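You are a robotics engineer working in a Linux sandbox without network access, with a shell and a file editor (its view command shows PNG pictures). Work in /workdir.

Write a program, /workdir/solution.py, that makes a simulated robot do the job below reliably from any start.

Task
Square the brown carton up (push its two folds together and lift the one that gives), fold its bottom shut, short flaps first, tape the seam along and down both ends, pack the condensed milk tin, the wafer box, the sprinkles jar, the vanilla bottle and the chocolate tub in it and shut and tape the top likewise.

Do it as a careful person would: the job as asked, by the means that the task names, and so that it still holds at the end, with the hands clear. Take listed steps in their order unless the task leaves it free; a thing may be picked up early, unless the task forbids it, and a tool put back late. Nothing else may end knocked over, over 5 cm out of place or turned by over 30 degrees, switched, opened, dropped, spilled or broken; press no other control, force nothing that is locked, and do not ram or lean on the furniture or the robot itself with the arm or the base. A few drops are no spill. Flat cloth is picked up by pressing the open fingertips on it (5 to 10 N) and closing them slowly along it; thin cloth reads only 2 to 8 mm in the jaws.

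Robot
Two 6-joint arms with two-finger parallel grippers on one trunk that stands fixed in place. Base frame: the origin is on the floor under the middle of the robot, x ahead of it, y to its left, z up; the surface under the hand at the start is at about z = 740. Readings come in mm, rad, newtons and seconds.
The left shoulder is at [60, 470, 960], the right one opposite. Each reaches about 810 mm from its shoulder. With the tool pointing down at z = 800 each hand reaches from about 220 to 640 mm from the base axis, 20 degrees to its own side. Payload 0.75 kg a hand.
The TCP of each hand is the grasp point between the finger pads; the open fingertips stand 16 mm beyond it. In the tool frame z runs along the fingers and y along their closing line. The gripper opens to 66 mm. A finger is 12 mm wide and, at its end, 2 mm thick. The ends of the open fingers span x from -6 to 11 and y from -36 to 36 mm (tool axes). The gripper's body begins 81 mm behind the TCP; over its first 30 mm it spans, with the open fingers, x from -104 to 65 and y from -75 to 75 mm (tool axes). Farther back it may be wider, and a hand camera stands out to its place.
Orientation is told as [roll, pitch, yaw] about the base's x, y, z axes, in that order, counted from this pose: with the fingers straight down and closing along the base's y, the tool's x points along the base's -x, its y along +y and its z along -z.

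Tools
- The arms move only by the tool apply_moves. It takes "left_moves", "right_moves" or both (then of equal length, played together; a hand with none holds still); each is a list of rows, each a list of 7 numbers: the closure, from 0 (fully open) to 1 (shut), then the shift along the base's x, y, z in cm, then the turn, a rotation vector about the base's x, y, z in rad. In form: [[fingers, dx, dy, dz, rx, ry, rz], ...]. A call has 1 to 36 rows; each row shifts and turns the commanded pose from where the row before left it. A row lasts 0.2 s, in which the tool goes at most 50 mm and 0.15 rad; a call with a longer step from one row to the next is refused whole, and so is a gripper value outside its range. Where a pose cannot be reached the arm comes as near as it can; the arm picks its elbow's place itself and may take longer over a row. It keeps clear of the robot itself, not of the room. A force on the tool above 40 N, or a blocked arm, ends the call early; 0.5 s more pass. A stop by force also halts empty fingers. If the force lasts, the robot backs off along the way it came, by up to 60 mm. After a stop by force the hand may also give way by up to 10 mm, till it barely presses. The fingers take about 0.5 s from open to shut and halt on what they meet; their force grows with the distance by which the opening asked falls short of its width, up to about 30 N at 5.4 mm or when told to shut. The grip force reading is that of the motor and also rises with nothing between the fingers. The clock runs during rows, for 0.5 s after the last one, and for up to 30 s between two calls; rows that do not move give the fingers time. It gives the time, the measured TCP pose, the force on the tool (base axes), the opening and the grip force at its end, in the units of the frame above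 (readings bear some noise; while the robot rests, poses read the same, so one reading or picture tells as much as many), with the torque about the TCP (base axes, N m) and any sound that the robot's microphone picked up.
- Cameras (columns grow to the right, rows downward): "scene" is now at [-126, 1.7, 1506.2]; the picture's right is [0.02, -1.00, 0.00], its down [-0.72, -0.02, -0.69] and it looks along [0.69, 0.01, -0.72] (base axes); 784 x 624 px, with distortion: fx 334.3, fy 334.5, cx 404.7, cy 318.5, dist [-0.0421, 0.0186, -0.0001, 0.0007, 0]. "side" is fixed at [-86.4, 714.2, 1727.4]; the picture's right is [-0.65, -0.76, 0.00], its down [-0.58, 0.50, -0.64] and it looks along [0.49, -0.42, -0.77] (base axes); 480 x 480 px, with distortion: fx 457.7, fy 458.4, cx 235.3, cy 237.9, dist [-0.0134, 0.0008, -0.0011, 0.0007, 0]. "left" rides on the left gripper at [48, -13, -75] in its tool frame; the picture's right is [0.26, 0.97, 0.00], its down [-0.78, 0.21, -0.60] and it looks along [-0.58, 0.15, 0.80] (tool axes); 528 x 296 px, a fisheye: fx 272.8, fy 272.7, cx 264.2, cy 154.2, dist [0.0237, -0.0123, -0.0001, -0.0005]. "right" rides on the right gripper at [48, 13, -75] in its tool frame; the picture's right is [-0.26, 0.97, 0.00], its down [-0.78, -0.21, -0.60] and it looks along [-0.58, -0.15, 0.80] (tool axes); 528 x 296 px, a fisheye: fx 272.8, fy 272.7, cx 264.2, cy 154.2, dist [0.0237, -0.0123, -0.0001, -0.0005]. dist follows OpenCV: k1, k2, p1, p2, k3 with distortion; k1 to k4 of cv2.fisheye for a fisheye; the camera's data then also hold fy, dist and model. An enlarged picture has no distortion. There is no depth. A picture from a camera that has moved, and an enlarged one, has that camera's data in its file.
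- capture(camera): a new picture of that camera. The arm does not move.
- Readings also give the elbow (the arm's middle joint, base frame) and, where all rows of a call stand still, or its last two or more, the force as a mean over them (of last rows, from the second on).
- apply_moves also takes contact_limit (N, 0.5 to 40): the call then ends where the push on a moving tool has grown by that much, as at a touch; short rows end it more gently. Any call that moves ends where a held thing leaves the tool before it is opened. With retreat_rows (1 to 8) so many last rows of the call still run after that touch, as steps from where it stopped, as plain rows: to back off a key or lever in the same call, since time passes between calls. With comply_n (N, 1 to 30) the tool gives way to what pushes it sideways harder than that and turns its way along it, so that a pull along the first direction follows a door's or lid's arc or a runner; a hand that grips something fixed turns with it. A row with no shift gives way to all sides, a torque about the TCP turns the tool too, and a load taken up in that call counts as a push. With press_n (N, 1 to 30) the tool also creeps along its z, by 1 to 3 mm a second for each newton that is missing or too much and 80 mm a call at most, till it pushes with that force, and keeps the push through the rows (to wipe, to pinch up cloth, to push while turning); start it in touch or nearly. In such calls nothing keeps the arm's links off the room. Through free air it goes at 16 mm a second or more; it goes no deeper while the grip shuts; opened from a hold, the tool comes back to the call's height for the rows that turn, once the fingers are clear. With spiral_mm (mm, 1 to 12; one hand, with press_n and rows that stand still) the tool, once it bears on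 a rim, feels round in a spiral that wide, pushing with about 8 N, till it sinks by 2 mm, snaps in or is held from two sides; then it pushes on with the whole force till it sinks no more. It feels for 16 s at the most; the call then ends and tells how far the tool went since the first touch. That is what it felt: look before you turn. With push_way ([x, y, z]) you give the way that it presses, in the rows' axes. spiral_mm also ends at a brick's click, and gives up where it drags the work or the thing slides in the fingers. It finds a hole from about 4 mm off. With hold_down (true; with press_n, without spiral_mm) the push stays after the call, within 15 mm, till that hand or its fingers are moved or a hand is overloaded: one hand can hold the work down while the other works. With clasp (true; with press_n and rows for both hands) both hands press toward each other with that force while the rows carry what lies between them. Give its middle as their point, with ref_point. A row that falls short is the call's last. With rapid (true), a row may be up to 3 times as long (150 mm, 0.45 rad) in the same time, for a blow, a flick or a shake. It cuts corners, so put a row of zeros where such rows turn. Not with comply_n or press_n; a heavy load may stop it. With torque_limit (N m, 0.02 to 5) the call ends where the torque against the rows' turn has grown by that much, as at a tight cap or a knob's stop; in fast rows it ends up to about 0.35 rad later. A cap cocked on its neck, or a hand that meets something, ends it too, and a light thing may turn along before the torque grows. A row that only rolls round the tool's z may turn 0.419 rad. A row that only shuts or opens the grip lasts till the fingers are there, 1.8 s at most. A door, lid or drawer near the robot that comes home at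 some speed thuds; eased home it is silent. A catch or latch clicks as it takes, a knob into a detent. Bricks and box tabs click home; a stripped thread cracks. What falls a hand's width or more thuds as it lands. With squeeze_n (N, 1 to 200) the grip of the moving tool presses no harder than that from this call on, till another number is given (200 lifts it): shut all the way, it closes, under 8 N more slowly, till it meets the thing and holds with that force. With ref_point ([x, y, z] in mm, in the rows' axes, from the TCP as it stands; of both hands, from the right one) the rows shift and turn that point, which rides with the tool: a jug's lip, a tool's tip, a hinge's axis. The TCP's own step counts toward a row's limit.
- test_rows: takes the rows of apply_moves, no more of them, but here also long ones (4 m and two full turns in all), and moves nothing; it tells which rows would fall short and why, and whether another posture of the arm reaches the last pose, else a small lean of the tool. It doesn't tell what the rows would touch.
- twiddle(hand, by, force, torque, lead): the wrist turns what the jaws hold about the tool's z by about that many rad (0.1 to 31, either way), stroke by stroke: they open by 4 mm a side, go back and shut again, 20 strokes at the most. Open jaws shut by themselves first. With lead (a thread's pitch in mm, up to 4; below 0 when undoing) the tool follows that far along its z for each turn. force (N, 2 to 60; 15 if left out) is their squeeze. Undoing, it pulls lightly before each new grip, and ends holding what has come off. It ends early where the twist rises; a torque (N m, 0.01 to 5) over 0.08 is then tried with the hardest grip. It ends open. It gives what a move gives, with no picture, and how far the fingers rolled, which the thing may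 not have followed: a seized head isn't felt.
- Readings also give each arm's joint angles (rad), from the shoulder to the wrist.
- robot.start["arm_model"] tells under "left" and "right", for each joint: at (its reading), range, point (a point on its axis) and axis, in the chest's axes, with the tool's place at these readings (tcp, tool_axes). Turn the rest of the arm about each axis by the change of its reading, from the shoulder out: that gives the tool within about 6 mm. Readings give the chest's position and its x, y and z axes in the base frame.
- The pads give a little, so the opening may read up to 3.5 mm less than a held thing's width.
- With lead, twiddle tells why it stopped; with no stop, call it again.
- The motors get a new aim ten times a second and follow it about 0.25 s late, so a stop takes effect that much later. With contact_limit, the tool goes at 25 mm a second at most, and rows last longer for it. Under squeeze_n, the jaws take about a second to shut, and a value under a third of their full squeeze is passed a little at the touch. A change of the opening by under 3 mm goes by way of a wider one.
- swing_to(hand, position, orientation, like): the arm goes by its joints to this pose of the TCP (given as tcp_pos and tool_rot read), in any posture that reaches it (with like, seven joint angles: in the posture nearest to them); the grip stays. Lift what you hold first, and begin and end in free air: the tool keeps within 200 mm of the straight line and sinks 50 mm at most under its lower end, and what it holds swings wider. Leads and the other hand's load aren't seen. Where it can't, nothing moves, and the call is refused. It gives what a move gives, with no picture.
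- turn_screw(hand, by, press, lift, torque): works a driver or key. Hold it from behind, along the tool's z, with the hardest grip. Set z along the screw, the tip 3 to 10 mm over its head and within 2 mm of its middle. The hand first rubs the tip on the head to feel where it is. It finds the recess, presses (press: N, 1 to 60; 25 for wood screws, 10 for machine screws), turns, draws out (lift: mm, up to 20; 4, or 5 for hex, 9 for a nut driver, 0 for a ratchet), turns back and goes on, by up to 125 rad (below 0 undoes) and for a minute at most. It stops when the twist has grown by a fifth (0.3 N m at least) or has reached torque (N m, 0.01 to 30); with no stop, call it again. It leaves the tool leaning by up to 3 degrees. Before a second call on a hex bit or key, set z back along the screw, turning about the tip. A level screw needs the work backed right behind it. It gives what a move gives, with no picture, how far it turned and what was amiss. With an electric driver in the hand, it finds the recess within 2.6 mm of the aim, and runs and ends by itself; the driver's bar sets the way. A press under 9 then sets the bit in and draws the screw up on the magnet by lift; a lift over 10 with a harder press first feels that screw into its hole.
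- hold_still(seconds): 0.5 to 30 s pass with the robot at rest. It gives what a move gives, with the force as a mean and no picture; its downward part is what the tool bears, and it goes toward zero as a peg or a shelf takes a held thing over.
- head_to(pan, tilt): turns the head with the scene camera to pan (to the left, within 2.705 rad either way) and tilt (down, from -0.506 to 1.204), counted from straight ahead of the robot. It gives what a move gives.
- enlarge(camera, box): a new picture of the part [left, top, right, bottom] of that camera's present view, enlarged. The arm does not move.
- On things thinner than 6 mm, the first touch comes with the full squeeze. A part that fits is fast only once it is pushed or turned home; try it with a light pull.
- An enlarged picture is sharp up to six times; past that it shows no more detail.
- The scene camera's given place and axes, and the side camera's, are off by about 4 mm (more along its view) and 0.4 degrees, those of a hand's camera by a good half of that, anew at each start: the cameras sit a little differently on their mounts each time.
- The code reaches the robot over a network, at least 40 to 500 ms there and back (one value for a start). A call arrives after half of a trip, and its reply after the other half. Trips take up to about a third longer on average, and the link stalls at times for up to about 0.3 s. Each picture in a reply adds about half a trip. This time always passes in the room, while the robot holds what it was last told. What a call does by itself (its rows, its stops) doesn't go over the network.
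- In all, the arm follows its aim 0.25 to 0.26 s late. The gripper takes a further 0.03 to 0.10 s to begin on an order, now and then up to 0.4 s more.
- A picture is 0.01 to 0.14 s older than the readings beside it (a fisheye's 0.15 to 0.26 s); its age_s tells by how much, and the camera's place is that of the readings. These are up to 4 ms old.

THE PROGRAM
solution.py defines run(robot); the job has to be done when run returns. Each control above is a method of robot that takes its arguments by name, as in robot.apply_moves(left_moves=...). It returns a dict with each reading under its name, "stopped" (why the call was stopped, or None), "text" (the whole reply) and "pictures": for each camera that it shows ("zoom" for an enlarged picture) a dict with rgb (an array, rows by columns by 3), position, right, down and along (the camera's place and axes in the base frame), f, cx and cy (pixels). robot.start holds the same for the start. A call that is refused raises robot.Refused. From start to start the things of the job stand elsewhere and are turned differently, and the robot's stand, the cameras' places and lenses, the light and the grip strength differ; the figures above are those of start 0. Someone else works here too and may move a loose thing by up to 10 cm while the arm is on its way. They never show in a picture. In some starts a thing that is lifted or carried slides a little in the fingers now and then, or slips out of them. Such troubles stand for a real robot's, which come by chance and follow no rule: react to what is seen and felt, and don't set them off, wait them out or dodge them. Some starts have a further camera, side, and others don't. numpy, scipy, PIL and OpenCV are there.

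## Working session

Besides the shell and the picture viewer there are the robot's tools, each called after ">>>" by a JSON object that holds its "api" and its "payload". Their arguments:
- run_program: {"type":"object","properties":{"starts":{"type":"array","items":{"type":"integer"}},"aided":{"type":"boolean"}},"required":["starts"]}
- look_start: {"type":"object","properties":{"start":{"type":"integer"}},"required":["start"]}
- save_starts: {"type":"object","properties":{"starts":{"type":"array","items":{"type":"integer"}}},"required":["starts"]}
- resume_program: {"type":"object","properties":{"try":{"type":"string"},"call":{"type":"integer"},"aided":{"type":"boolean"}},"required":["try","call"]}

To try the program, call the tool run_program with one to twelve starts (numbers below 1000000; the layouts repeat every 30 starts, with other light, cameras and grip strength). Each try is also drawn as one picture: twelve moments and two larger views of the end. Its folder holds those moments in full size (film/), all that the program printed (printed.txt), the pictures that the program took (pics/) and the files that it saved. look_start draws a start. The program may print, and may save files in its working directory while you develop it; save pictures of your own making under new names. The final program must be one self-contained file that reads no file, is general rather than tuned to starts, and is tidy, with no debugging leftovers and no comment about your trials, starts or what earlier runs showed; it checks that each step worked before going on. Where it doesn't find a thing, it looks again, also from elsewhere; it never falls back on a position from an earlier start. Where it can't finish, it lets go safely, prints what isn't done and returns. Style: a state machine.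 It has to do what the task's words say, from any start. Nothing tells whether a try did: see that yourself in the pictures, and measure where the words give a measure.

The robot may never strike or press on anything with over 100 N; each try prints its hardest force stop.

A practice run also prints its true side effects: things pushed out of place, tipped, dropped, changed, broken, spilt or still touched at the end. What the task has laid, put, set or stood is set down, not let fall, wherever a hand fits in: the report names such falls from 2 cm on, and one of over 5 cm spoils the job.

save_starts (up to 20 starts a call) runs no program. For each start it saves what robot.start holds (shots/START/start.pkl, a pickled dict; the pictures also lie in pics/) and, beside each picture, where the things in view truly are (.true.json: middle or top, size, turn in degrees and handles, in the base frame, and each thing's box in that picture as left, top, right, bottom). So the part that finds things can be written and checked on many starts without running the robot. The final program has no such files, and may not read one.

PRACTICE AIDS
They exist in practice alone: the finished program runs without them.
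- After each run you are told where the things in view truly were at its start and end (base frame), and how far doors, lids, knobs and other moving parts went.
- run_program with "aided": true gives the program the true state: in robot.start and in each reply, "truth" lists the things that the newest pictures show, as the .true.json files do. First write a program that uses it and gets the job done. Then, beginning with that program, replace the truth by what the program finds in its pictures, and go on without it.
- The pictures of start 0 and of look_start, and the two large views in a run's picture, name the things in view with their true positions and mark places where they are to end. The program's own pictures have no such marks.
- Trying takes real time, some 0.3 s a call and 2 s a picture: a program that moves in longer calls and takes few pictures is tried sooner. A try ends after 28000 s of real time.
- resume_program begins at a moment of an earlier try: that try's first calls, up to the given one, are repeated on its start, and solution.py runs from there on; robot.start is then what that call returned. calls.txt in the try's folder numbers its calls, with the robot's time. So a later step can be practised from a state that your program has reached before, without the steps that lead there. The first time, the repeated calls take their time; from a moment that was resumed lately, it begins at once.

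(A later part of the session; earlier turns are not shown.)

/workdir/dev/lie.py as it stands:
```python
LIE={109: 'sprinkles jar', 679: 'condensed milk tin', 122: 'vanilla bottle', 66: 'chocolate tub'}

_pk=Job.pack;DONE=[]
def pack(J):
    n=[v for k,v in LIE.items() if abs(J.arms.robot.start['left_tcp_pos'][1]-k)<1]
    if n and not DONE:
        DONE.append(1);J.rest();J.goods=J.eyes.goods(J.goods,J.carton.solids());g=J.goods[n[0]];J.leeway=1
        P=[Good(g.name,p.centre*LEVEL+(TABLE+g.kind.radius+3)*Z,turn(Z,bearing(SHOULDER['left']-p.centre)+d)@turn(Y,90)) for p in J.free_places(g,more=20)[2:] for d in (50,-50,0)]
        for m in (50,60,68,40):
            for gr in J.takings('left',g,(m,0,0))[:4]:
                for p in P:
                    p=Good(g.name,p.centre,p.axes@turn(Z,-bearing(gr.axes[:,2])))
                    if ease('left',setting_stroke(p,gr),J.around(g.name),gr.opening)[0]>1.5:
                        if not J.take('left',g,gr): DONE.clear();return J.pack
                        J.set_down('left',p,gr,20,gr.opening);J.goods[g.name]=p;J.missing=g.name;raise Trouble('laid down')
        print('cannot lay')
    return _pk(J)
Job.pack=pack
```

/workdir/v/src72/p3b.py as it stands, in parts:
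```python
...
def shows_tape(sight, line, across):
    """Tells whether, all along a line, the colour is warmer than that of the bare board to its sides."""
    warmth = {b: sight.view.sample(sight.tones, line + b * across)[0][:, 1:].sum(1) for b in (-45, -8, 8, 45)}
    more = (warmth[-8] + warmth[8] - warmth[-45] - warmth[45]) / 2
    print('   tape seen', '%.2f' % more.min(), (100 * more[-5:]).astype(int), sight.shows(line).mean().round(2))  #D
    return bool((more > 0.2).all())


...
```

>>> {"api": "run_program", "payload": {"starts": [14,16,17,19,20,22,24,25], "aided": true}}

```text
start 14: the program ran to its end; ended at 295 s after 168 calls; force stops 0; side effects: none; picture: runs/073_start14/film.png
truly, at the start (base frame, mm): brown carton middle [344.0, -76.0, 742.0], turned -87.0 degrees; condensed milk tin middle [370.0, 157.0, 773.0], turned 178.0 degrees; brown carton inside top [295.0, -78.0, 818.0], turned -87.0 degrees; wafer box middle [492.0, 76.0, 780.0], turned 26.0 degrees; sprinkles jar middle [288.0, 73.0, 777.0], turned -99.0 degrees; vanilla bottle middle [539.0, 170.0, 781.0], turned 105.0 degrees; chocolate tub middle [578.0, 96.0, 767.0], turned 157.0 degrees; brown carton back wall middle [352.0, -226.0, 751.0], turned to 178.0 degrees (shut 90.0, open 0.0); brown carton left wall middle [343.0, -51.0, 748.0], turned to 2.0 degrees (shut 90.0, open 0.0); brown carton back bottom flap middle [258.0, -230.0, 751.0], turned to 0.0 degrees (shut 90.0, open 0.0); brown carton left bottom flap middle [253.0, -55.0, 748.0], turned to 0.0 degrees (shut 90.0, open 0.0); brown carton front bottom flap middle [251.0, -80.0, 742.0], turned to 0.0 degrees (shut 90.0, open 0.0); brown carton right wall middle [353.0, -251.0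, 744.0], turned to 2.0 degrees (shut 90.0, open 0.0); brown carton right bottom flap middle [263.0, -255.0, 744.0], turned to -0.0 degrees (shut 90.0, open 0.0); brown carton back top flap middle [445.0, -221.0, 751.0], turned to 0.0 degrees (shut 90.0, open 0.0); brown carton left top flap middle [433.0, -47.0, 748.0], turned to 0.0 degrees (shut 90.0, open 0.0)
truly, at the end (base frame, mm): brown carton middle [344.0, -76.0, 742.0], turned -87.0 degrees; condensed milk tin middle [465.0, 164.0, 773.0], turned 158.0 degrees; brown carton inside top [295.0, -78.0, 818.0], turned -87.0 degrees; wafer box middle [232.0, 100.0, 780.0], turned 14.0 degrees; sprinkles jar middle [306.0, 139.0, 777.0], turned -78.0 degrees; vanilla bottle middle [539.0, 170.0, 781.0], turned 105.0 degrees; chocolate tub middle [578.0, 96.0, 767.0], turned 157.0 degrees; brown carton left wall middle [343.0, -51.0, 748.0], turned to 2.0 degrees (shut 90.0, open 0.0); brown carton back wall middle [352.0, -226.0, 751.0], turned to 178.0 degrees (shut 90.0, open 0.0); brown carton left bottom flap middle [253.0, -55.0, 748.0], turned to 0.0 degrees (shut 90.0, open 0.0); brown carton right wall middle [353.0, -251.0, 744.0], turned to 2.0 degrees (shut 90.0, open 0.0); brown carton front bottom flap middle [251.0, -80.0, 742.0], turned to 0.0 degrees (shut 90.0, open 0.0); brown carton back top flap middle [445.0, -221.0, 751.0], turned to 0.0 degrees (shut 90.0, open 0.0); brown carton back bottom flap middle [258.0, -230.0, 751.0], turned to 0.0 degrees (shut 90.0, open 0.0); brown carton right top flap middle [443.0, -246.0, 744.0], turned to -0.0 degrees (shut 90.0, open 0.0); brown carton right bottom flap middle [263.0, -255.0, 744.0], turned to -0.0 degrees (shut 90.0, open 0.0)
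truly, parts that move: brown carton back wall turns from 90 (shut) to 0 (open) degrees: 178 at the start, 178 to 178 on the way, 178 at the end; brown carton left wall turns from 90 (shut) to 0 (open) degrees: 2 at the start, 2 to 2 on the way, 2 at the end; brown carton back bottom flap turns from 90 (shut) to 0 (open) degrees: 0 at the start, 0 to 0 on the way, 0 at the end; brown carton left bottom flap turns from 90 (shut) to 0 (open) degrees: 0 at the start, 0 to 0 on the way, 0 at the end; brown carton front bottom flap turns from 90 (shut) to 0 (open) degrees: 0 at the start, 0 to 0 on the way, 0 at the end; brown carton right wall turns from 90 (shut) to 0 (open) degrees: 2 at the start, 2 to 2 on the way, 2 at the end; brown carton right bottom flap turns from 90 (shut) to 0 (open) degrees: -0 at the start, -0 to -0 on the way, -0 at the end; brown carton back top flap turns from 90 (shut) to 0 (open) degrees: 0 at the start, 0 to 0 on the way, 0 at the end

start 16: the program ran to its end; ended at 1039 s after 455 calls; force stops 0; side effects: none; picture: runs/073_start16/film.png
truly, at the start (base frame, mm): condensed milk tin middle [388.0, 13.0, 773.0], turned 82.0 degrees; brown carton inside top [353.0, -160.0, 818.0], turned -81.0 degrees; wafer box middle [638.0, 132.0, 780.0], turned 78.0 degrees; sprinkles jar middle [294.0, 65.0, 777.0], turned -129.0 degrees; vanilla bottle middle [563.0, 168.0, 781.0], turned -71.0 degrees; chocolate tub middle [500.0, 53.0, 767.0], turned 146.0 degrees; brown carton left bottom flap middle [309.0, -141.0, 748.0], turned to 0.0 degrees (shut 90.0, open 0.0); brown carton front bottom flap middle [309.0, -167.0, 742.0], turned to 0.0 degrees (shut 90.0, open 0.0); brown carton left wall middle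 [398.0, -127.0, 748.0], turned to 2.0 degrees (shut 90.0, open 0.0); brown carton back bottom flap middle [333.0, -315.0, 751.0], turned to 0.0 degrees (shut 90.0, open 0.0); yellow pudding basin middle [465.0, 410.0, 776.0], turned -90.0 degrees; brown carton back wall middle [426.0, -300.0, 751.0], turned to 178.0 degrees (shut 90.0, open 0.0); brown carton left top flap middle [487.0, -112.0, 748.0], turned to 0.0 degrees (shut 90.0, open 0.0); brown carton front top flap middle [495.0, -137.0, 742.0], turned to 0.0 degrees (shut 90.0, open 0.0); brown carton back top flap middle [519.0, -285.0, 751.0], turned to 0.0 degrees (shut 90.0, open 0.0)
truly, at the end (base frame, mm): brown carton middle [468.0, -105.0, 797.0], turned -48.0 degrees; condensed milk tin middle [361.0, -162.0, 780.0], turned -130.0 degrees; brown carton inside top [412.0, -156.0, 748.0], turned -48.0 degrees; wafer box middle [637.0, 142.0, 780.0], turned 100.0 degrees; sprinkles jar middle [471.0, -159.0, 785.0], turned -177.0 degrees; vanilla bottle middle [366.0, -108.0, 788.0], turned -29.0 degrees; chocolate tub middle [408.0, -114.0, 774.0], turned -52.0 degrees; push pop lid middle [311.0, -636.0, 749.0], turned -90.0 degrees; green tape gun middle [423.0, -487.0, 769.0], turned 5.0 degrees; yellow pudding basin middle [465.0, 410.0, 776.0], turned -90.0 degrees; avocado cube middle [332.0, 264.0, 756.0], turned -96.0 degrees; brown carton back top flap middle [352.0, -219.0, 890.0], turned to -13.9 degrees (shut 90.0, open 0.0); push pop lid middle [398.0, -636.0, 749.0], turned -90.0 degrees; push pop tube middle [319.0, -722.0, 777.0], turned -90.0 degrees; crank paddle middle [460.0, 256.0, 800.0], turned 0.0 degrees; push pop tube middle [401.0, -722.0, 777.0], turned -90.0 degrees
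truly, parts that move: brown carton left bottom flap turns from 90 (shut) to 0 (open) degrees: 0 at the start, 0 to 90 on the way, 89.7 at the end; brown carton front bottom flap turns from 90 (shut) to 0 (open) degrees: 0 at the start, -4.7 to 90.3 on the way, 90 at the end; brown carton left wall turns from 90 (shut) to 0 (open) degrees: 2 at the start, 2 to 93.8 on the way, 87.4 at the end; brown carton back bottom flap turns from 90 (shut) to 0 (open) degrees: 0 at the start, -10 to 90.3 on the way, 90 at the end; brown carton back wall turns from 90 (shut) to 0 (open) degrees: 178 at the start, 86.2 to 178 on the way, 92.6 at the end; brown carton left top flap turns from 90 (shut) to 0 (open) degrees: 0 at the start, -60.8 to 0 on the way, -10.2 at the end; brown carton front top flap turns from 90 (shut) to 0 (open) degrees: 0 at the start, -60.8 to 2.3 on the way, -5 at the end; brown carton back top flap turns from 90 (shut) to 0 (open) degrees: 0 at the start, -61.8 to 4.4 on the way, -13.9 at the end

start 17: the program ran to its end; ended at 1455 s after 695 calls; force stops 0; side effects: none; picture: runs/073_start17/film.png
truly, at the start (base frame, mm): brown carton middle [370.0, -145.0, 742.0], turned -89.0 degrees; condensed milk tin middle [461.0, 13.0, 773.0], turned -84.0 degrees; brown carton inside top [321.0, -146.0, 818.0], turned -89.0 degrees; wafer box middle [566.0, 155.0, 780.0], turned 56.0 degrees; sprinkles jar middle [320.0, 12.0, 777.0], turned 4.0 degrees; vanilla bottle middle [521.0, 78.0, 781.0], turned 102.0 degrees; chocolate tub middle [370.0, 81.0, 767.0], turned 178.0 degrees; avocado wedge middle [332.0, 206.0, 756.0], turned -84.0 degrees; coil spring middle [423.0, 176.0, 762.0], turned -90.0 degrees; blue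 tasting dish middle [332.0, 235.0, 744.0], turned -90.0 degrees; crank paddle middle [460.0, 256.0, 800.0], turned 0.0 degrees; avocado cube middle [332.0, 264.0, 756.0], turned -96.0 degrees; lock knob middle [477.0, 176.0, 761.0], turned -90.0 degrees; oak peg board middle [450.0, 228.0, 757.0], turned -90.0 degrees; brown carton back wall middle [374.0, -295.0, 751.0], turned to 178.0 degrees (shut 90.0, open 0.0); brown carton back bottom flap middle [280.0, -297.0, 751.0], turned to 0.0 degrees (shut 90.0, open 0.0)
truly, at the end (base frame, mm): brown carton middle [451.0, -135.0, 797.0], turned -49.0 degrees; condensed milk tin middle [339.0, -195.0, 780.0], turned 76.0 degrees; brown carton inside top [394.0, -186.0, 748.0], turned -49.0 degrees; wafer box middle [405.0, -241.0, 787.0], turned 29.0 degrees; sprinkles jar middle [451.0, -190.0, 785.0], turned -16.0 degrees; vanilla bottle middle [345.0, -134.0, 788.0], turned -125.0 degrees; chocolate tub middle [393.0, -145.0, 774.0], turned 99.0 degrees; push pop lid middle [311.0, -636.0, 749.0], turned -90.0 degrees; yellow pudding basin middle [465.0, 410.0, 776.0], turned -90.0 degrees; avocado cube middle [332.0, 264.0, 756.0], turned -96.0 degrees; push pop lid middle [398.0, -636.0, 749.0], turned -90.0 degrees; push pop tube middle [319.0, -722.0, 777.0], turned -90.0 degrees; green tape gun middle [462.0, -501.0, 769.0], turned 6.0 degrees; crank paddle middle [460.0, 256.0, 800.0], turned 0.0 degrees; push pop tube middle [401.0, -722.0, 777.0], turned -90.0 degrees; brown carton back top flap middle [369.0, -216.0, 853.0], turned to 90.2 degrees (shut 90.0, open 0.0)
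truly, parts that move: brown carton back wall turns from 90 (shut) to 0 (open) degrees: 178 at the start, 85.8 to 178 on the way, 92.5 at the end; brown carton back bottom flap turns from 90 (shut) to 0 (open) degrees: 0 at the start, -9.4 to 90.3 on the way, 90 at the end; brown carton right wall turns from 90 (shut) to 0 (open) degrees: 2 at the start, 2 to 94.2 on the way, 87.5 at the end; brown carton left wall turns from 90 (shut) to 0 (open) degrees: 2 at the start, 2 to 94.2 on the way, 87.5 at the end; brown carton right bottom flap turns from 90 (shut) to 0 (open) degrees: -0 at the start, -0 to 92.8 on the way, 89.7 at the end; brown carton front bottom flap turns from 90 (shut) to 0 (open) degrees: 0 at the start, -4 to 90.3 on the way, 90 at the end; brown carton left bottom flap turns from 90 (shut) to 0 (open) degrees: 0 at the start, 0 to 92.6 on the way, 89.7 at the end; brown carton back top flap turns from 90 (shut) to 0 (open) degrees: 0 at the start, -59.4 to 90.3 on the way, 90.2 at the end

start 19: the program ran to its end; ended at 1020 s after 533 calls; force stops 0; side effects: none; picture: runs/073_start19/film.png
truly, at the start (base frame, mm): condensed milk tin middle [300.0, -136.0, 773.0], turned -108.0 degrees; brown carton inside top [478.0, -133.0, 818.0], turned -94.0 degrees; wafer box middle [549.0, 106.0, 780.0], turned -98.0 degrees; sprinkles jar middle [563.0, 31.0, 777.0], turned -90.0 degrees; vanilla bottle middle [492.0, 27.0, 781.0], turned -98.0 degrees; chocolate tub middle [432.0, 53.0, 767.0], turned 0.0 degrees; coil spring middle [423.0, 176.0, 762.0], turned -90.0 degrees; avocado wedge middle [332.0, 206.0, 756.0], turned -84.0 degrees; lock knob middle [477.0, 176.0, 761.0], turned -90.0 degrees; crank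 paddle middle [460.0, 256.0, 800.0], turned 0.0 degrees; blue tasting dish middle [332.0, 235.0, 744.0], turned -90.0 degrees; avocado cube middle [332.0, 264.0, 756.0], turned -96.0 degrees; oak peg board middle [450.0, 228.0, 757.0], turned -90.0 degrees; brown carton left bottom flap middle [439.0, -105.0, 748.0], turned to 0.0 degrees (shut 90.0, open 0.0); brown carton front bottom flap middle [434.0, -130.0, 742.0], turned to 0.0 degrees (shut 90.0, open 0.0); brown carton back bottom flap middle [424.0, -280.0, 751.0], turned to 0.0 degrees (shut 90.0, open 0.0)
truly, at the end (base frame, mm): brown carton middle [456.0, -113.0, 797.0], turned -44.0 degrees; condensed milk tin middle [351.0, -179.0, 780.0], turned 39.0 degrees; brown carton inside top [403.0, -169.0, 748.0], turned -44.0 degrees; wafer box middle [417.0, -223.0, 787.0], turned -134.0 degrees; sprinkles jar middle [458.0, -169.0, 785.0], turned 116.0 degrees; vanilla bottle middle [352.0, -121.0, 788.0], turned -5.0 degrees; chocolate tub middle [402.0, -122.0, 774.0], turned -43.0 degrees; push pop lid middle [311.0, -636.0, 749.0], turned -90.0 degrees; yellow pudding basin middle [465.0, 410.0, 776.0], turned -90.0 degrees; push pop lid middle [398.0, -636.0, 749.0], turned -90.0 degrees; avocado cube middle [332.0, 264.0, 756.0], turned -96.0 degrees; push pop tube middle [319.0, -722.0, 777.0], turned -90.0 degrees; green tape gun middle [458.0, -486.0, 769.0], turned -10.0 degrees; crank paddle middle [460.0, 256.0, 800.0], turned 0.0 degrees; push pop tube middle [401.0, -722.0, 777.0], turned -90.0 degrees; blue tasting dish middle [332.0, 235.0, 744.0], turned -90.0 degrees
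truly, parts that move: brown carton left bottom flap turns from 90 (shut) to 0 (open) degrees: 0 at the start, 0 to 93.5 on the way, 89.7 at the end; brown carton front bottom flap turns from 90 (shut) to 0 (open) degrees: 0 at the start, -4 to 90.3 on the way, 90 at the end; brown carton back bottom flap turns from 90 (shut) to 0 (open) degrees: 0 at the start, -10.2 to 90.3 on the way, 90 at the end; brown carton right bottom flap turns from 90 (shut) to 0 (open) degrees: -0 at the start, -0 to 92.9 on the way, 89.7 at the end; brown carton left wall turns from 90 (shut) to 0 (open) degrees: 2 at the start, 2 to 93.9 on the way, 87.4 at the end; brown carton left top flap turns from 90 (shut) to 0 (open) degrees: 0 at the start, -62.5 to 103 on the way, 90 at the end; brown carton front top flap turns from 90 (shut) to 0 (open) degrees: 0 at the start, -60 to 90.3 on the way, 90.3 at the end; brown carton back wall turns from 90 (shut) to 0 (open) degrees: 178 at the start, 86.1 to 178 on the way, 92.6 at the end

start 20: the program ran to its end; ended at 840 s after 423 calls; force stops 0; side effects: none; picture: runs/073_start20/film.png
truly, at the start (base frame, mm): condensed milk tin middle [439.0, 65.0, 773.0], turned -158.0 degrees; brown carton inside top [383.0, -117.0, 818.0], turned -68.0 degrees; wafer box middle [642.0, 196.0, 780.0], turned -112.0 degrees; sprinkles jar middle [335.0, 125.0, 777.0], turned 74.0 degrees; vanilla bottle middle [445.0, 135.0, 781.0], turned -6.0 degrees; chocolate tub middle [612.0, 91.0, 767.0], turned 61.0 degrees; brown carton left bottom flap middle [336.0, -108.0, 748.0], turned to 0.0 degrees (shut 90.0, open 0.0); brown carton front bottom flap middle [342.0, -133.0, 742.0], turned to 0.0 degrees (shut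 90.0, open 0.0); brown carton left wall middle [420.0, -75.0, 748.0], turned to 2.0 degrees (shut 90.0, open 0.0); avocado wedge middle [382.0, 256.0, 756.0], turned -84.0 degrees; brown carton back bottom flap middle [398.0, -272.0, 751.0], turned to 0.0 degrees (shut 90.0, open 0.0); blue tasting dish middle [382.0, 285.0, 744.0], turned -90.0 degrees; avocado cube middle [382.0, 314.0, 756.0], turned -96.0 degrees; brown carton left top flap middle [503.0, -41.0, 748.0], turned to 0.0 degrees (shut 90.0, open 0.0); coil spring middle [473.0, 226.0, 762.0], turned -90.0 degrees; brown carton right bottom flap middle [411.0, -294.0, 744.0], turned to -0.0 degrees (shut 90.0, open 0.0)
truly, at the end (base frame, mm): brown carton middle [456.0, -108.0, 797.0], turned -46.0 degrees; condensed milk tin middle [345.0, -169.0, 780.0], turned 26.0 degrees; brown carton inside top [401.0, -161.0, 748.0], turned -46.0 degrees; wafer box middle [569.0, 174.0, 786.0], turned -67.0 degrees; sprinkles jar middle [358.0, 168.0, 777.0], turned 114.0 degrees; vanilla bottle middle [445.0, 135.0, 781.0], turned -6.0 degrees; chocolate tub middle [612.0, 91.0, 767.0], turned 61.0 degrees; lock knob middle [527.0, 226.0, 761.0], turned -90.0 degrees; coil spring middle [473.0, 226.0, 762.0], turned -90.0 degrees; crank paddle middle [510.0, 306.0, 800.0], turned 0.0 degrees; oak peg board middle [500.0, 278.0, 757.0], turned -90.0 degrees; sieve disc middle [630.0, 310.0, 793.0], turned -90.0 degrees; avocado wedge middle [382.0, 256.0, 756.0], turned -84.0 degrees; blue tasting dish middle [382.0, 285.0, 744.0], turned -90.0 degrees; avocado cube middle [382.0, 314.0, 756.0], turned -96.0 degrees; brown carton front top flap middle [479.0, -85.0, 873.0], turned to -58.7 degrees (shut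 90.0, open 0.0)
truly, parts that move: brown carton left bottom flap turns from 90 (shut) to 0 (open) degrees: 0 at the start, 0 to 93.8 on the way, 89.8 at the end; brown carton front bottom flap turns from 90 (shut) to 0 (open) degrees: 0 at the start, -3.8 to 90.3 on the way, 90.1 at the end; brown carton left wall turns from 90 (shut) to 0 (open) degrees: 2 at the start, 2 to 93.5 on the way, 87.4 at the end; brown carton back bottom flap turns from 90 (shut) to 0 (open) degrees: 0 at the start, -9.9 to 90.4 on the way, 90.1 at the end; brown carton left top flap turns from 90 (shut) to 0 (open) degrees: 0 at the start, -61.6 to 0 on the way, -61.6 at the end; brown carton right bottom flap turns from 90 (shut) to 0 (open) degrees: -0 at the start, -0.2 to 94.3 on the way, 89.8 at the end; brown carton front top flap turns from 90 (shut) to 0 (open) degrees: 0 at the start, -59.1 to 2.2 on the way, -58.7 at the end; brown carton back wall turns from 90 (shut) to 0 (open) degrees: 178 at the start, 86.5 to 178 on the way, 92.6 at the end

start 22: the program ran to its end; ended at 1106 s after 516 calls; force stops 0; side effects: none; picture: runs/073_start22/film.png
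truly, at the start (base frame, mm): brown carton middle [427.0, -25.0, 742.0], turned -89.0 degrees; condensed milk tin middle [306.0, 109.0, 773.0], turned -150.0 degrees; brown carton inside top [377.0, -26.0, 818.0], turned -89.0 degrees; wafer box middle [624.0, 133.0, 780.0], turned -1.0 degrees; sprinkles jar middle [394.0, 113.0, 777.0], turned 3.0 degrees; vanilla bottle middle [611.0, 220.0, 781.0], turned -56.0 degrees; chocolate tub middle [501.0, 183.0, 767.0], turned 113.0 degrees; brown carton back bottom flap middle [335.0, -177.0, 751.0], turned to 0.0 degrees (shut 90.0, open 0.0); brown carton front bottom flap middle [333.0, -27.0, 742.0], turned to 0.0 degrees (shut 90.0, open 0.0); brown carton left bottom flap middle [336.0, -2.0, 748.0], turned to 0.0 degrees (shut 90.0, open 0.0); brown carton back wall middle [429.0, -175.0, 751.0], turned to 178.0 degrees (shut 90.0, open 0.0); brown carton right bottom flap middle [339.0, -202.0, 744.0], turned to -0.0 degrees (shut 90.0, open 0.0); brown carton left wall middle [426.0, 0.0, 748.0], turned to 2.0 degrees (shut 90.0, open 0.0); brown carton right wall middle [429.0, -201.0, 744.0], turned to 2.0 degrees (shut 90.0, open 0.0); coil spring middle [423.0, 276.0, 762.0], turned -90.0 degrees; crank paddle middle [460.0, 356.0, 800.0], turned 0.0 degrees
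truly, at the end (base frame, mm): brown carton middle [459.0, -68.0, 797.0], turned -44.0 degrees; condensed milk tin middle [352.0, -135.0, 780.0], turned -40.0 degrees; brown carton inside top [405.0, -123.0, 748.0], turned -44.0 degrees; wafer box middle [417.0, -177.0, 787.0], turned -142.0 degrees; sprinkles jar middle [458.0, -124.0, 785.0], turned -95.0 degrees; vanilla bottle middle [352.0, -74.0, 788.0], turned 66.0 degrees; chocolate tub middle [398.0, -81.0, 774.0], turned 25.0 degrees; push pop tube middle [319.0, -622.0, 777.0], turned -90.0 degrees; push pop lid middle [311.0, -536.0, 749.0], turned -90.0 degrees; avocado cube middle [332.0, 364.0, 756.0], turned -96.0 degrees; crank paddle middle [460.0, 356.0, 800.0], turned 0.0 degrees; push pop tube middle [401.0, -622.0, 777.0], turned -90.0 degrees; push pop lid middle [398.0, -536.0, 749.0], turned -90.0 degrees; avocado wedge middle [332.0, 306.0, 756.0], turned -84.0 degrees; blue tasting dish middle [332.0, 335.0, 744.0], turned -90.0 degrees; plunger middle [330.0, -741.0, 780.0], turned -90.0 degrees
truly, parts that move: brown carton back bottom flap turns from 90 (shut) to 0 (open) degrees: 0 at the start, -9.9 to 90.3 on the way, 90 at the end; brown carton front bottom flap turns from 90 (shut) to 0 (open) degrees: 0 at the start, -3.6 to 90.3 on the way, 90 at the end; brown carton left bottom flap turns from 90 (shut) to 0 (open) degrees: 0 at the start, 0 to 96.5 on the way, 89.7 at the end; brown carton back wall turns from 90 (shut) to 0 (open) degrees: 178 at the start, 85.8 to 178 on the way, 92.6 at the end; brown carton right bottom flap turns from 90 (shut) to 0 (open) degrees: -0 at the start, -0.5 to 93.1 on the way, 89.7 at the end; brown carton left wall turns from 90 (shut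) to 0 (open) degrees: 2 at the start, 2 to 94.1 on the way, 87.4 at the end; brown carton right wall turns from 90 (shut) to 0 (open) degrees: 2 at the start, 2 to 94.1 on the way, 87.4 at the end; brown carton back top flap turns from 90 (shut) to 0 (open) degrees: 0 at the start, -60.7 to 90.3 on the way, 90.2 at the end

start 24: the program ran to its end; ended at 1254 s after 529 calls; force stops 0; side effects: none; picture: runs/073_start24/film.png
truly, at the start (base frame, mm): brown carton middle [455.0, -40.0, 742.0], turned -94.0 degrees; condensed milk tin middle [422.0, 123.0, 773.0], turned -88.0 degrees; brown carton inside top [405.0, -36.0, 818.0], turned -94.0 degrees; wafer box middle [516.0, 117.0, 780.0], turned 34.0 degrees; sprinkles jar middle [479.0, 196.0, 777.0], turned -72.0 degrees; vanilla bottle middle [571.0, 189.0, 781.0], turned -85.0 degrees; chocolate tub middle [552.0, 263.0, 767.0], turned 97.0 degrees; brown carton back bottom flap middle [352.0, -183.0, 751.0], turned to 0.0 degrees (shut 90.0, open 0.0); brown carton front bottom flap middle [361.0, -34.0, 742.0], turned to 0.0 degrees (shut 90.0, open 0.0); brown carton left bottom flap middle [367.0, -9.0, 748.0], turned to 0.0 degrees (shut 90.0, open 0.0); brown carton back wall middle [445.0, -189.0, 751.0], turned to 178.0 degrees (shut 90.0, open 0.0); brown carton left wall middle [456.0, -15.0, 748.0], turned to 2.0 degrees (shut 90.0, open 0.0); coil spring middle [423.0, 276.0, 762.0], turned -90.0 degrees; avocado wedge middle [332.0, 306.0, 756.0], turned -84.0 degrees; brown carton back top flap middle [539.0, -195.0, 751.0], turned to 0.0 degrees (shut 90.0, open 0.0); brown carton left top flap middle [546.0, -20.0, 748.0], turned to 0.0 degrees (shut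 90.0, open 0.0)
truly, at the end (base frame, mm): brown carton middle [454.0, -75.0, 797.0], turned -44.0 degrees; condensed milk tin middle [347.0, -141.0, 780.0], turned 43.0 degrees; brown carton inside top [401.0, -130.0, 748.0], turned -44.0 degrees; wafer box middle [414.0, -185.0, 787.0], turned 46.0 degrees; sprinkles jar middle [455.0, -130.0, 785.0], turned -116.0 degrees; vanilla bottle middle [347.0, -82.0, 788.0], turned 36.0 degrees; chocolate tub middle [396.0, -86.0, 774.0], turned 44.0 degrees; push pop tube middle [319.0, -622.0, 777.0], turned -90.0 degrees; push pop lid middle [311.0, -536.0, 749.0], turned -90.0 degrees; avocado cube middle [332.0, 364.0, 756.0], turned -96.0 degrees; crank paddle middle [460.0, 356.0, 800.0], turned 0.0 degrees; push pop tube middle [401.0, -622.0, 777.0], turned -90.0 degrees; push pop lid middle [398.0, -536.0, 749.0], turned -90.0 degrees; avocado wedge middle [332.0, 306.0, 756.0], turned -84.0 degrees; blue tasting dish middle [332.0, 335.0, 744.0], turned -90.0 degrees; plunger middle [330.0, -740.0, 780.0], turned -90.0 degrees
truly, parts that move: brown carton back bottom flap turns from 90 (shut) to 0 (open) degrees: 0 at the start, -10.1 to 90.4 on the way, 90 at the end; brown carton front bottom flap turns from 90 (shut) to 0 (open) degrees: 0 at the start, -3.4 to 90.3 on the way, 90 at the end; brown carton left bottom flap turns from 90 (shut) to 0 (open) degrees: 0 at the start, 0 to 95.6 on the way, 89.7 at the end; brown carton back wall turns from 90 (shut) to 0 (open) degrees: 178 at the start, 85.9 to 178 on the way, 92.6 at the end; brown carton left wall turns from 90 (shut) to 0 (open) degrees: 2 at the start, 2 to 94.1 on the way, 87.4 at the end; brown carton back top flap turns from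 90 (shut) to 0 (open) degrees: 0 at the start, -61.4 to 90.3 on the way, 90.2 at the end; brown carton left top flap turns from 90 (shut) to 0 (open) degrees: 0 at the start, -62.5 to 102.4 on the way, 90 at the end; brown carton front top flap turns from 90 (shut) to 0 (open) degrees: 0 at the start, -59.4 to 90.6 on the way, 90.3 at the end

start 25: the program ran to its end; ended at 1142 s after 507 calls; force stops 0; side effects: none; picture: runs/073_start25/film.png
truly, at the start (base frame, mm): condensed milk tin middle [440.0, 148.0, 773.0], turned -115.0 degrees; brown carton inside top [445.0, -60.0, 818.0], turned -79.0 degrees; wafer box middle [325.0, 127.0, 780.0], turned 40.0 degrees; sprinkles jar middle [526.0, 190.0, 777.0], turned 83.0 degrees; vanilla bottle middle [578.0, 126.0, 781.0], turned -131.0 degrees; chocolate tub middle [639.0, 236.0, 767.0], turned 42.0 degrees; brown carton back bottom flap middle [430.0, -215.0, 751.0], turned to 0.0 degrees (shut 90.0, open 0.0); brown carton front bottom flap middle [401.0, -68.0, 742.0], turned to 0.0 degrees (shut 90.0, open 0.0); brown carton left bottom flap middle [400.0, -43.0, 748.0], turned to 0.0 degrees (shut 90.0, open 0.0); brown carton right bottom flap middle [439.0, -239.0, 744.0], turned to -0.0 degrees (shut 90.0, open 0.0); brown carton back wall middle [522.0, -197.0, 751.0], turned to 178.0 degrees (shut 90.0, open 0.0); avocado wedge middle [332.0, 306.0, 756.0], turned -84.0 degrees; brown carton left wall middle [489.0, -26.0, 748.0], turned to 2.0 degrees (shut 90.0, open 0.0); coil spring middle [423.0, 276.0, 762.0], turned -90.0 degrees; crank paddle middle [460.0, 356.0, 800.0], turned 0.0 degrees; avocado cube middle [332.0, 364.0, 756.0], turned -96.0 degrees
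truly, at the end (base frame, mm): brown carton middle [467.0, -73.0, 797.0], turned -46.0 degrees; condensed milk tin middle [363.0, -135.0, 780.0], turned 39.0 degrees; brown carton inside top [412.0, -127.0, 748.0], turned -46.0 degrees; wafer box middle [427.0, -181.0, 787.0], turned -144.0 degrees; sprinkles jar middle [473.0, -123.0, 785.0], turned 52.0 degrees; vanilla bottle middle [363.0, -79.0, 788.0], turned -103.0 degrees; chocolate tub middle [411.0, -88.0, 774.0], turned -119.0 degrees; push pop tube middle [319.0, -622.0, 777.0], turned -90.0 degrees; push pop lid middle [311.0, -536.0, 749.0], turned -90.0 degrees; avocado cube middle [332.0, 364.0, 756.0], turned -96.0 degrees; crank paddle middle [460.0, 356.0, 800.0], turned 0.0 degrees; push pop tube middle [401.0, -622.0, 777.0], turned -90.0 degrees; push pop lid middle [398.0, -536.0, 749.0], turned -90.0 degrees; avocado wedge middle [332.0, 306.0, 756.0], turned -84.0 degrees; plunger middle [330.0, -741.0, 780.0], turned -90.0 degrees; blue tasting dish middle [332.0, 335.0, 744.0], turned -90.0 degrees
truly, parts that move: brown carton back bottom flap turns from 90 (shut) to 0 (open) degrees: 0 at the start, -10 to 90.3 on the way, 90 at the end; brown carton front bottom flap turns from 90 (shut) to 0 (open) degrees: 0 at the start, -3.7 to 90.3 on the way, 90 at the end; brown carton left bottom flap turns from 90 (shut) to 0 (open) degrees: 0 at the start, 0 to 96.5 on the way, 89.7 at the end; brown carton right bottom flap turns from 90 (shut) to 0 (open) degrees: -0 at the start, -0 to 92.8 on the way, 89.7 at the end; brown carton back wall turns from 90 (shut) to 0 (open) degrees: 178 at the start, 86.3 to 178 on the way, 92.6 at the end; brown carton left wall turns from 90 (shut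) to 0 (open) degrees: 2 at the start, 2 to 93.7 on the way, 87.4 at the end; brown carton left top flap turns from 90 (shut) to 0 (open) degrees: 0 at the start, -61.2 to 102.1 on the way, 90 at the end; brown carton front top flap turns from 90 (shut) to 0 (open) degrees: 0 at the start, -59.2 to 90.6 on the way, 90.3 at the end
```

```bash
cd /workdir; dev/pr 73 'TROUBLE|FAIL|why|FALSE|anyw|finish|right_gun|centre|Trouble|fetch|cannot lay' | sed -E 's/ (tin|box|jar|bottle|tub)\[-?[0-9] -?[0-9] -?[0-9]\]t0//g' | cut -c1-150; for s in 14 16 17 19 20 22 24 25; do echo -n "$s: "; grep -o -E 'hold 0[^]]*\] [0-9]+|tape seen [-0-9.]+| r[0-9](snap)?' runs/073_start$s/printed.txt | sed -E 's/\[.*\]//; s/tape seen /T/; s/hold /H/' | tr -d '\n' | tr -s ' '; echo; done;  dev/pr 73 'make_room' 14
```

```text
== 14
== 16
 TROUBLE make_room the condensed milk tin is not where it was tin[47 80 0]t0
 anywhere 0.33 [435.7 95.4 773. ] 0.24 [441.5 96. 767. ]
cannot lay
 TROUBLE fetch no hand can get at the wafer box
36 fetch t796 C[404 -168 798] y-45 th93 f[-12 -10 -5 -14]
 anywhere 0.68 [637.3 144.3 780. ] 0.00 [ 0. 0. 787.] 0.55 [647.4 151.3 775. ] 0.00 [ 0. 0. 765.]
 TROUBLE fetch no hand can get at the wafer box tin[8 11 0]t0 bottle[11 9 0]t0 tub[10 8 0]t0
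46 fetch t912 C[408 -162 798] y-46 th92 f[-10 -12 -5 -14] tin[8 11 0]t0 bottle[11 9 0]t0 tub[10 8 0]t0
 anywhere 0.68 [637.3 144.3 780. ] 0.00 [ 0. 0. 787.] 0.55 [647.7 151.3 775. ] 0.00 [ 0. 0. 765.]
FAIL fetch Traceback (most recent call last):
 File "solution.py", line 2211, in fetch
 raise Trouble(f'no hand can get at the {self.missing}')
<run_path>.Trouble: no hand can get at the wafer box
== 17
cannot lay
 hold 0.45 [ 0.6 -1.2 -15.5] 56 gun@[2 -2 -4] r0 why anded pose is now the measured one
 TROUBLE tape stopped in row 4 (right hand): the arm was blocked; the commanded pose is now the measured one gun@[6 2 -4]
 hold 0.45 [ -0.1 -0.9 -16.8] 56 gun@[3 -1 -5] r0 why anded pose is now the measured one
 TROUBLE tape stopped in row 4 (right hand): the arm was blocked; the commanded pose is now the measured one gun@[1 2 -5]
52 centre t1201 C[394 -183 797] y-50 th92 f[88 88 41 41] tin[-9 -11 0]t0 box[-8 -15 0]t0 jar[-5 -19 0]t0 bottle[-1 -10 0]t0 tub[-1 -14 0]t0
66 finish t1454 C[396 -188 797] y-46 th90 f[90 90 90 90] tin[-7 -18 0]t0 box[-6 -20 0]t0 jar[-4 -23 0]t0 bottle[-1 -16 0]t0 tub[0 -19 0]t0
== 19
cannot lay
 take right condensed milk tin 15 [0.3 0. ] held 0.30 [-0.7 -0.3] why the commanded pose is now the measured one
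 TROUBLE pack stopped in row 1 (right hand): the held thing left the tool; the commanded pose is now the measured tin@[41 -34 172]t0
 anywhere 0.52 [296.3 53.3 773. ] 0.00 [ 0. 0. 780.] 0.24 [675. 166.5 767. ] 0.14 [ 499. -205. 774.]
 gun 0.55 [ 0.4 -1.5 -1.9] TROUBLE take_gun the tape gun does not sit well in the hand gun[-17 2 0]t0
46 right_gun t902 C[405 -170 798] y-44 th93 f[85 90 42 40]
54 finish t1019 C[406 -171 797] y-44 th93 f[90 90 90 90]
== 20
== 22
 TROUBLE make_room the condensed milk tin is not where it was tin[68 73 0]t0
 anywhere 0.52 [371.3 183.7 773. ] 0.36 [374. 184.5 767. ]
49 finish t1105 C[407 -125 797] y-45 th93 f[90 90 90 90]
== 24
48 finish t1254 C[402 -132 797] y-44 th92 f[90 90 90 90]
== 25
47 finish t1141 C[413 -128 797] y-46 th92 f[90 90 90 90]
14: 
16: H0.29 46H0.48 46 r0 r2 r0 r3 r3 r0 r1 r0snapT0.52T0.50
17: H0.27 56H0.46 56 r0 r2 r0 r3 r4 r0 r1 r0snapT0.53T0.53H0.27 55H0.45 56 r0H0.27 56H0.45 56 r0H0.27 56H0.47 57 r0 r3snap r0 r3 r4 r0 r0 r1snapT-0.00H0.28 55H0.45 55 r0 r3snap r0 r3 r4 r0 r2snap r0snapT0.53T0.57
19: H0.27 54H0.47 54 r0 r2 r0 r3 r4 r0 r1 r0snapT0.49T0.56H0.28 55H0.46 54 r0 r3snap r0 r3 r3 r0 r2snap r0snapT0.51T0.54
20: H0.31 54H0.46 55 r0 r1 r0 r3 r4 r0 r1 r0snapT0.53T0.57
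22: H0.31 49H0.47 55 r0 r2 r0 r3 r4 r0 r1 r0snapT0.49T0.59H0.31 50H0.44 54 r0 r4snap r0 r3 r4 r0 r2snap r0snapT0.51T0.58
24: H0.31 47H0.45 47 r0 r2 r0 r2 r3 r0 r1 r0snapT0.55T0.63H0.31 47H0.45 47 r0 r4snap r0 r3 r4 r0 r2snap r0snapT0.56T0.55
25: H0.33 47H0.48 50 r0 r2 r0 r3 r3 r0 r1 r0snapT0.53T0.59H0.33 45H0.5 46 r0 r2 r0 r3 r4 r0 r2snap r0snapT0.51T0.54
== 14
 take left wafer box 0 [ 0.3 -0.3] held 0.32 [1.1 2. ]1 make_room t125 
 take left condensed milk tin 0 [ 0.7 -1. ] held 0.28 [-3.6 3.3]2 make_room t149 
 take left sprinkles jar 0 [ 0.3 -1. ] held 0.29 [-0.7 -2. ]3 make_room t177 
4 make_room t182 
6 make_room t199 
8 make_room t216 
10 make_room t233 
12 make_room t250 
14 make_room t268 
16 make_room t285 
```

```bash
cd /workdir && dev/pr 73 . 14 | sed -n 6,12p; grep -E '^(18|19)[0-9] ' runs/073_start14/log.txt | cut -c1-120; dev/pr 73 'pack|make_room' 20 | cut -c1-150 | head -14; grep -E 'box@' runs/073_start20/log.txt | sed 's/C\[.*\] y.*f\[[^]]*\]//' | head -5;  dev/pr 73 'take' 16 | cut -c1-130; grep -h -o -E 'held 0[^]]*\]' runs/073*/printed.txt | tr -d '[]' | awk '{printf "%s/%.0f ", $2, sqrt($3*$3+$4*$4)}'; echo; grep -E '^[0-9]+ (tape|tape_seam) ' runs/073_start17/log.txt | sed -E 's/ (tin|box|jar|bottle|tub)\[[^]]*\]t0//g' | sed -n '19,52p' | cut -c1-110
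```

```text
 take left sprinkles jar 0 [ 0.3 -1. ] held 0.29 [-0.7 -2. ]3 make_room t177 
4 make_room t182 
5 slide t191 C[348 -151 746] y-87 th2 f[0 0 0 0]
6 make_room t199 
7 slide t208 C[348 -151 746] y-87 th2 f[0 0 0 0]
8 make_room t216 
9 slide t226 C[348 -151 746] y-87 th2 f[0 0 0 0]
182 make_room l:e[0 1 -1] o66 
187 slide r:e[1 1 0] o0 C[348 -151 746] y-87 th2 f[0 0 0 0]
191 slide l:e[0 0 -1] o0 C[348 -151 746] y-87 th2 f[0 0 0 0]
196 make_room l:e[1 -2 1] o0 
199 make_room r:e[0 -2 0] o0 
== 20
 take left condensed milk tin 0 [1.3 0. ] held 0.25 [-0.6 1.4]1 make_room t134 
 take left sprinkles jar 0 [-0.3 0. ] held 0.34 [1. 1.3]2 make_room t160 
 take left wafer box 10 [1.6 0.7] held 0.25 [-3. 1.7]3 make_room t186 box[-4 -8 6]t10
4 make_room t190 box[-6 3 6]t10
 take left condensed milk tin 0 [ 0.3 -0.7] held 0.22 [ 2.3 -2. ]25 pack t552 box[-6 3 6]t10
 take right condensed milk tin 15 [0.3 0. ] held 0.26 [ 0.6 -0.3] packed 0.29 [-3.7 -3.3]26 pack t588 box[-5 2 6]t10
 take left wafer box 5 [-4. -3.3]27 pack t605 box[-2 6 6]t10
 take left wafer box 5 [-4.1 -3.2]28 pack t616 box[-2 6 6]t10
 take left wafer box 5 [-4. -3.7]29 pack t627 box[-2 7 6]t10
 take left wafer box 5 [-4.3 -3.1]30 pack t638 box[-2 7 6]t10
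 take left wafer box 5 [-4.1 -3.9]31 pack t650 box[-2 7 6]t10
 take left wafer box 5 [-4.3 -3.1]32 pack t661 box[-2 6 6]t10
 take left wafer box 5 [-4. -3.7]33 pack t672 box[-2 6 6]t10
177 make_room l:e[0 0 1] o36  box@[-3 1 0]t3
180 make_room l:e[-2 -2 -2] o36  box@[-3 1 -1]t7
181 make_room l:e[-1 -3 3] o36  box@[-2 1 -1]t7
183 make_room l:e[-1 -8 6] o35  box@[-4 1 -2]t8
== 16
 take left wafer box 22 [1.7 1. ] held 0.24 [-7.6 4.7]4 make_room t161 box[1 11 0]t0
 gun 0.49 [ 0. -1.9 0.2] hold 0.29 [-0.5 3.3 18.3] 46 gun@[0 1 3]16 take_gun t315 gun@[0 1 3]
 take right sprinkles jar 5 [0. 0.3] held 0.20 [0.7 4. ] packed 0.47 [2.6 0. ]25 pack t518 
 take left condensed milk tin 0 [2. 0.3] held 0.27 [-2.8 1.7]26 pack t543 tin[-5 1 0]t0
 take right condensed milk tin 15 [0.3 1. ] held 0.22 [2. 6.] packed 0.26 [ 3. -1.]27 pack t580 
 take left chocolate tub 5 [1.4 0. ] held 0.24 [-2. 0.3]28 pack t624 tub[-3 3 0]t0
 take right chocolate tub 10 [1.3 0.3] held 0.42 [-2. -1.7] packed 0.50 [ 1. -4.3]29 pack t672 
 take left vanilla bottle 0 [1.7 1. ] held 0.18 [ 2.3 -5.7]30 pack t704 bottle[-5 3 0]t0
 take right vanilla bottle 10 [1. 0.] held 0.23 [ 2.3 -2. ] packed 0.24 [ 4.7 -3. ]31 pack t736 
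0.32/2 0.28/5 0.29/2 0.24/9 0.20/4 0.27/3 0.22/6 0.24/2 0.42/3 0.18/6 0.23/3 0.28/2 0.26/3 0.40/0 0.23/2 0.29/3 0.27/3 0.23/3 0.25/1 0.38/2 0.19/13 0.18/2 0.23/1 0.38/2 0.24/3 0.30/1 0.24/3 0.30/1 0.27/3 0.31/1 0.29/1 0.36/2 0.39/1 0.39/1 0.22/4 0.26/2 0.25/2 0.34/2 0.25/3 0.22/3 0.26/1 0.33/1 0.24/3 0.22/5 0.26/3 0.31/3 0.37/1 0.28/1 0.17/13 0.16/1 0.21/0 0.29/3 0.27/2 0.18/4 0.27/1 0.29/1 0.20/3 0.26/4 0.13/7 0.14/4 0.16/9 0.17/0 0.31/1 0.31/2 0.19/3 0.39/1 0.36/2 0.31/3 0.42/4 0.27/4 0.33/1 0.24/4 0.20/3 0.20/3 0.17/11 0.23/1 0.40/2 0.21/1 
1040 tape r:e[1 -1 -4] o22 C[403 -169 797] y-42 th93 f[90 90 90 90] gun@[2 -3 -5]
1045 tape r:e[0 0 -15] o22 C[403 -169 797] y-42 th92 f[90 90 90 90] gun@[6 -2 -5]
1047 tape r:e[-5 -6 -92] o23 C[403 -169 797] y-42 th92 f[90 90 90 90] gun@[6 2 -4]
1127 tape r:e[-2 -1 -3] o22 C[405 -170 797] y-42 th92 f[90 90 90 90] gun@[1 3 -2]
1129 tape r:e[1 -1 -3] o22 C[405 -170 797] y-42 th92 f[90 90 90 90] gun@[1 1 -4]
1135 tape r:e[0 0 -4] o22 C[404 -171 797] y-42 th92 f[90 90 90 90] gun@[2 -2 -5]
1140 tape r:e[0 -1 -19] o22 C[404 -171 797] y-42 th92 f[90 90 90 90] gun@[3 -1 -5]
1141 tape r:e[-4 -7 -96] o23 C[404 -171 797] y-42 th92 f[90 90 90 90] gun@[1 2 -5]
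1244 tape r:e[0 1 -2] o22 C[396 -185 797] y-49 th92 f[90 90 90 90] gun@[0 2 -4]
1252 tape r:e[0 -1 -3] o22 C[395 -185 797] y-48 th92 f[90 90 90 90] gun@[7 -2 -6]
1257 tape r:e[0 0 0] o22 C[395 -185 797] y-48 th92 f[90 90 90 90] gun@[7 -2 -5]
1261 tape r:e[1 1 0] o22 C[395 -186 797] y-49 th92 f[90 90 90 90] gun@[10 0 -5]
1264 tape_seam r:e[0 -1 1] o22 C[395 -186 797] y-49 th92 f[90 90 90 90] gun@[7 -1 -6]
1269 tape_seam r:e[1 -1 10] o22 C[395 -186 797] y-49 th92 f[90 90 90 90] gun@[8 -3 -5]
1270 tape_seam l:e[1 -1 3] o66 C[395 -186 797] y-49 th92 f[90 90 90 90] gun@[8 -3 -5]
1271 tape_seam l:e[1 -1 0] o66 C[395 -186 797] y-49 th92 f[90 90 90 90] gun@[8 -2 -6]
1275 tape_seam l:e[-1 -1 -2] o0 C[395 -186 797] y-49 th92 f[90 90 90 90] gun@[9 -2 -5]
1277 tape_seam l:e[0 -1 1] o0 C[395 -186 797] y-49 th92 f[90 90 90 90] gun@[9 -2 -5]
1278 tape_seam l:e[-1 -1 0] o0 C[395 -186 797] y-48 th92 f[90 90 90 90] gun@[9 -1 -4]
1283 tape_seam r:e[2 1 0] o22 C[395 -186 797] y-48 th92 f[90 90 90 90] gun@[9 -1 -5]
1289 tape_seam r:e[0 1 -1] o22 C[395 -186 797] y-48 th92 f[90 90 90 90] gun@[9 1 -5]
1292 tape_seam r:e[-4 3 0] o23 C[395 -186 797] y-48 th92 f[90 90 90 90] gun@[10 -3 -6]
1296 tape_seam r:e[0 0 2] o23 C[395 -186 797] y-48 th92 f[90 90 90 90] gun@[9 -4 -7]
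1297 tape_seam l:e[-1 -1 4] o0 C[395 -186 797] y-49 th92 f[90 90 90 90] gun@[10 -4 -6]
1302 tape_seam l:e[1 1 -2] o0 C[395 -185 797] y-49 th92 f[90 90 90 90] gun@[9 -4 -8]
1366 tape r:e[1 -3 -2] o22 C[396 -188 797] y-49 th92 f[90 90 90 90] gun@[1 3 -1]
1374 tape r:e[0 -2 -3] o22 C[396 -188 797] y-49 th92 f[90 90 90 90] gun@[1 -1 -4]
1379 tape r:e[1 1 3] o22 C[396 -188 797] y-49 th92 f[90 90 90 90] gun@[1 -2 -4]
1383 tape r:e[0 0 -1] o23 C[396 -188 797] y-49 th92 f[90 90 90 90] gun@[0 2 -3]
1387 tape_seam r:e[0 -1 0] o22 C[396 -189 797] y-49 th92 f[90 90 90 90] gun@[0 0 -4]
1391 tape_seam r:e[2 -2 9] o22 C[396 -189 797] y-49 th92 f[90 90 90 90] gun@[2 -4 -3]
1392 tape_seam l:e[0 -3 3] o66 C[396 -189 797] y-49 th92 f[90 90 90 90] gun@[2 -3 -3]
1394 tape_seam l:e[2 0 0] o66 C[396 -189 797] y-49 th92 f[90 90 90 90] gun@[1 -2 -3]
1397 tape_seam l:e[-1 0 0] o0 C[396 -189 797] y-49 th92 f[90 90 90 90] gun@[2 -3 -3]
```

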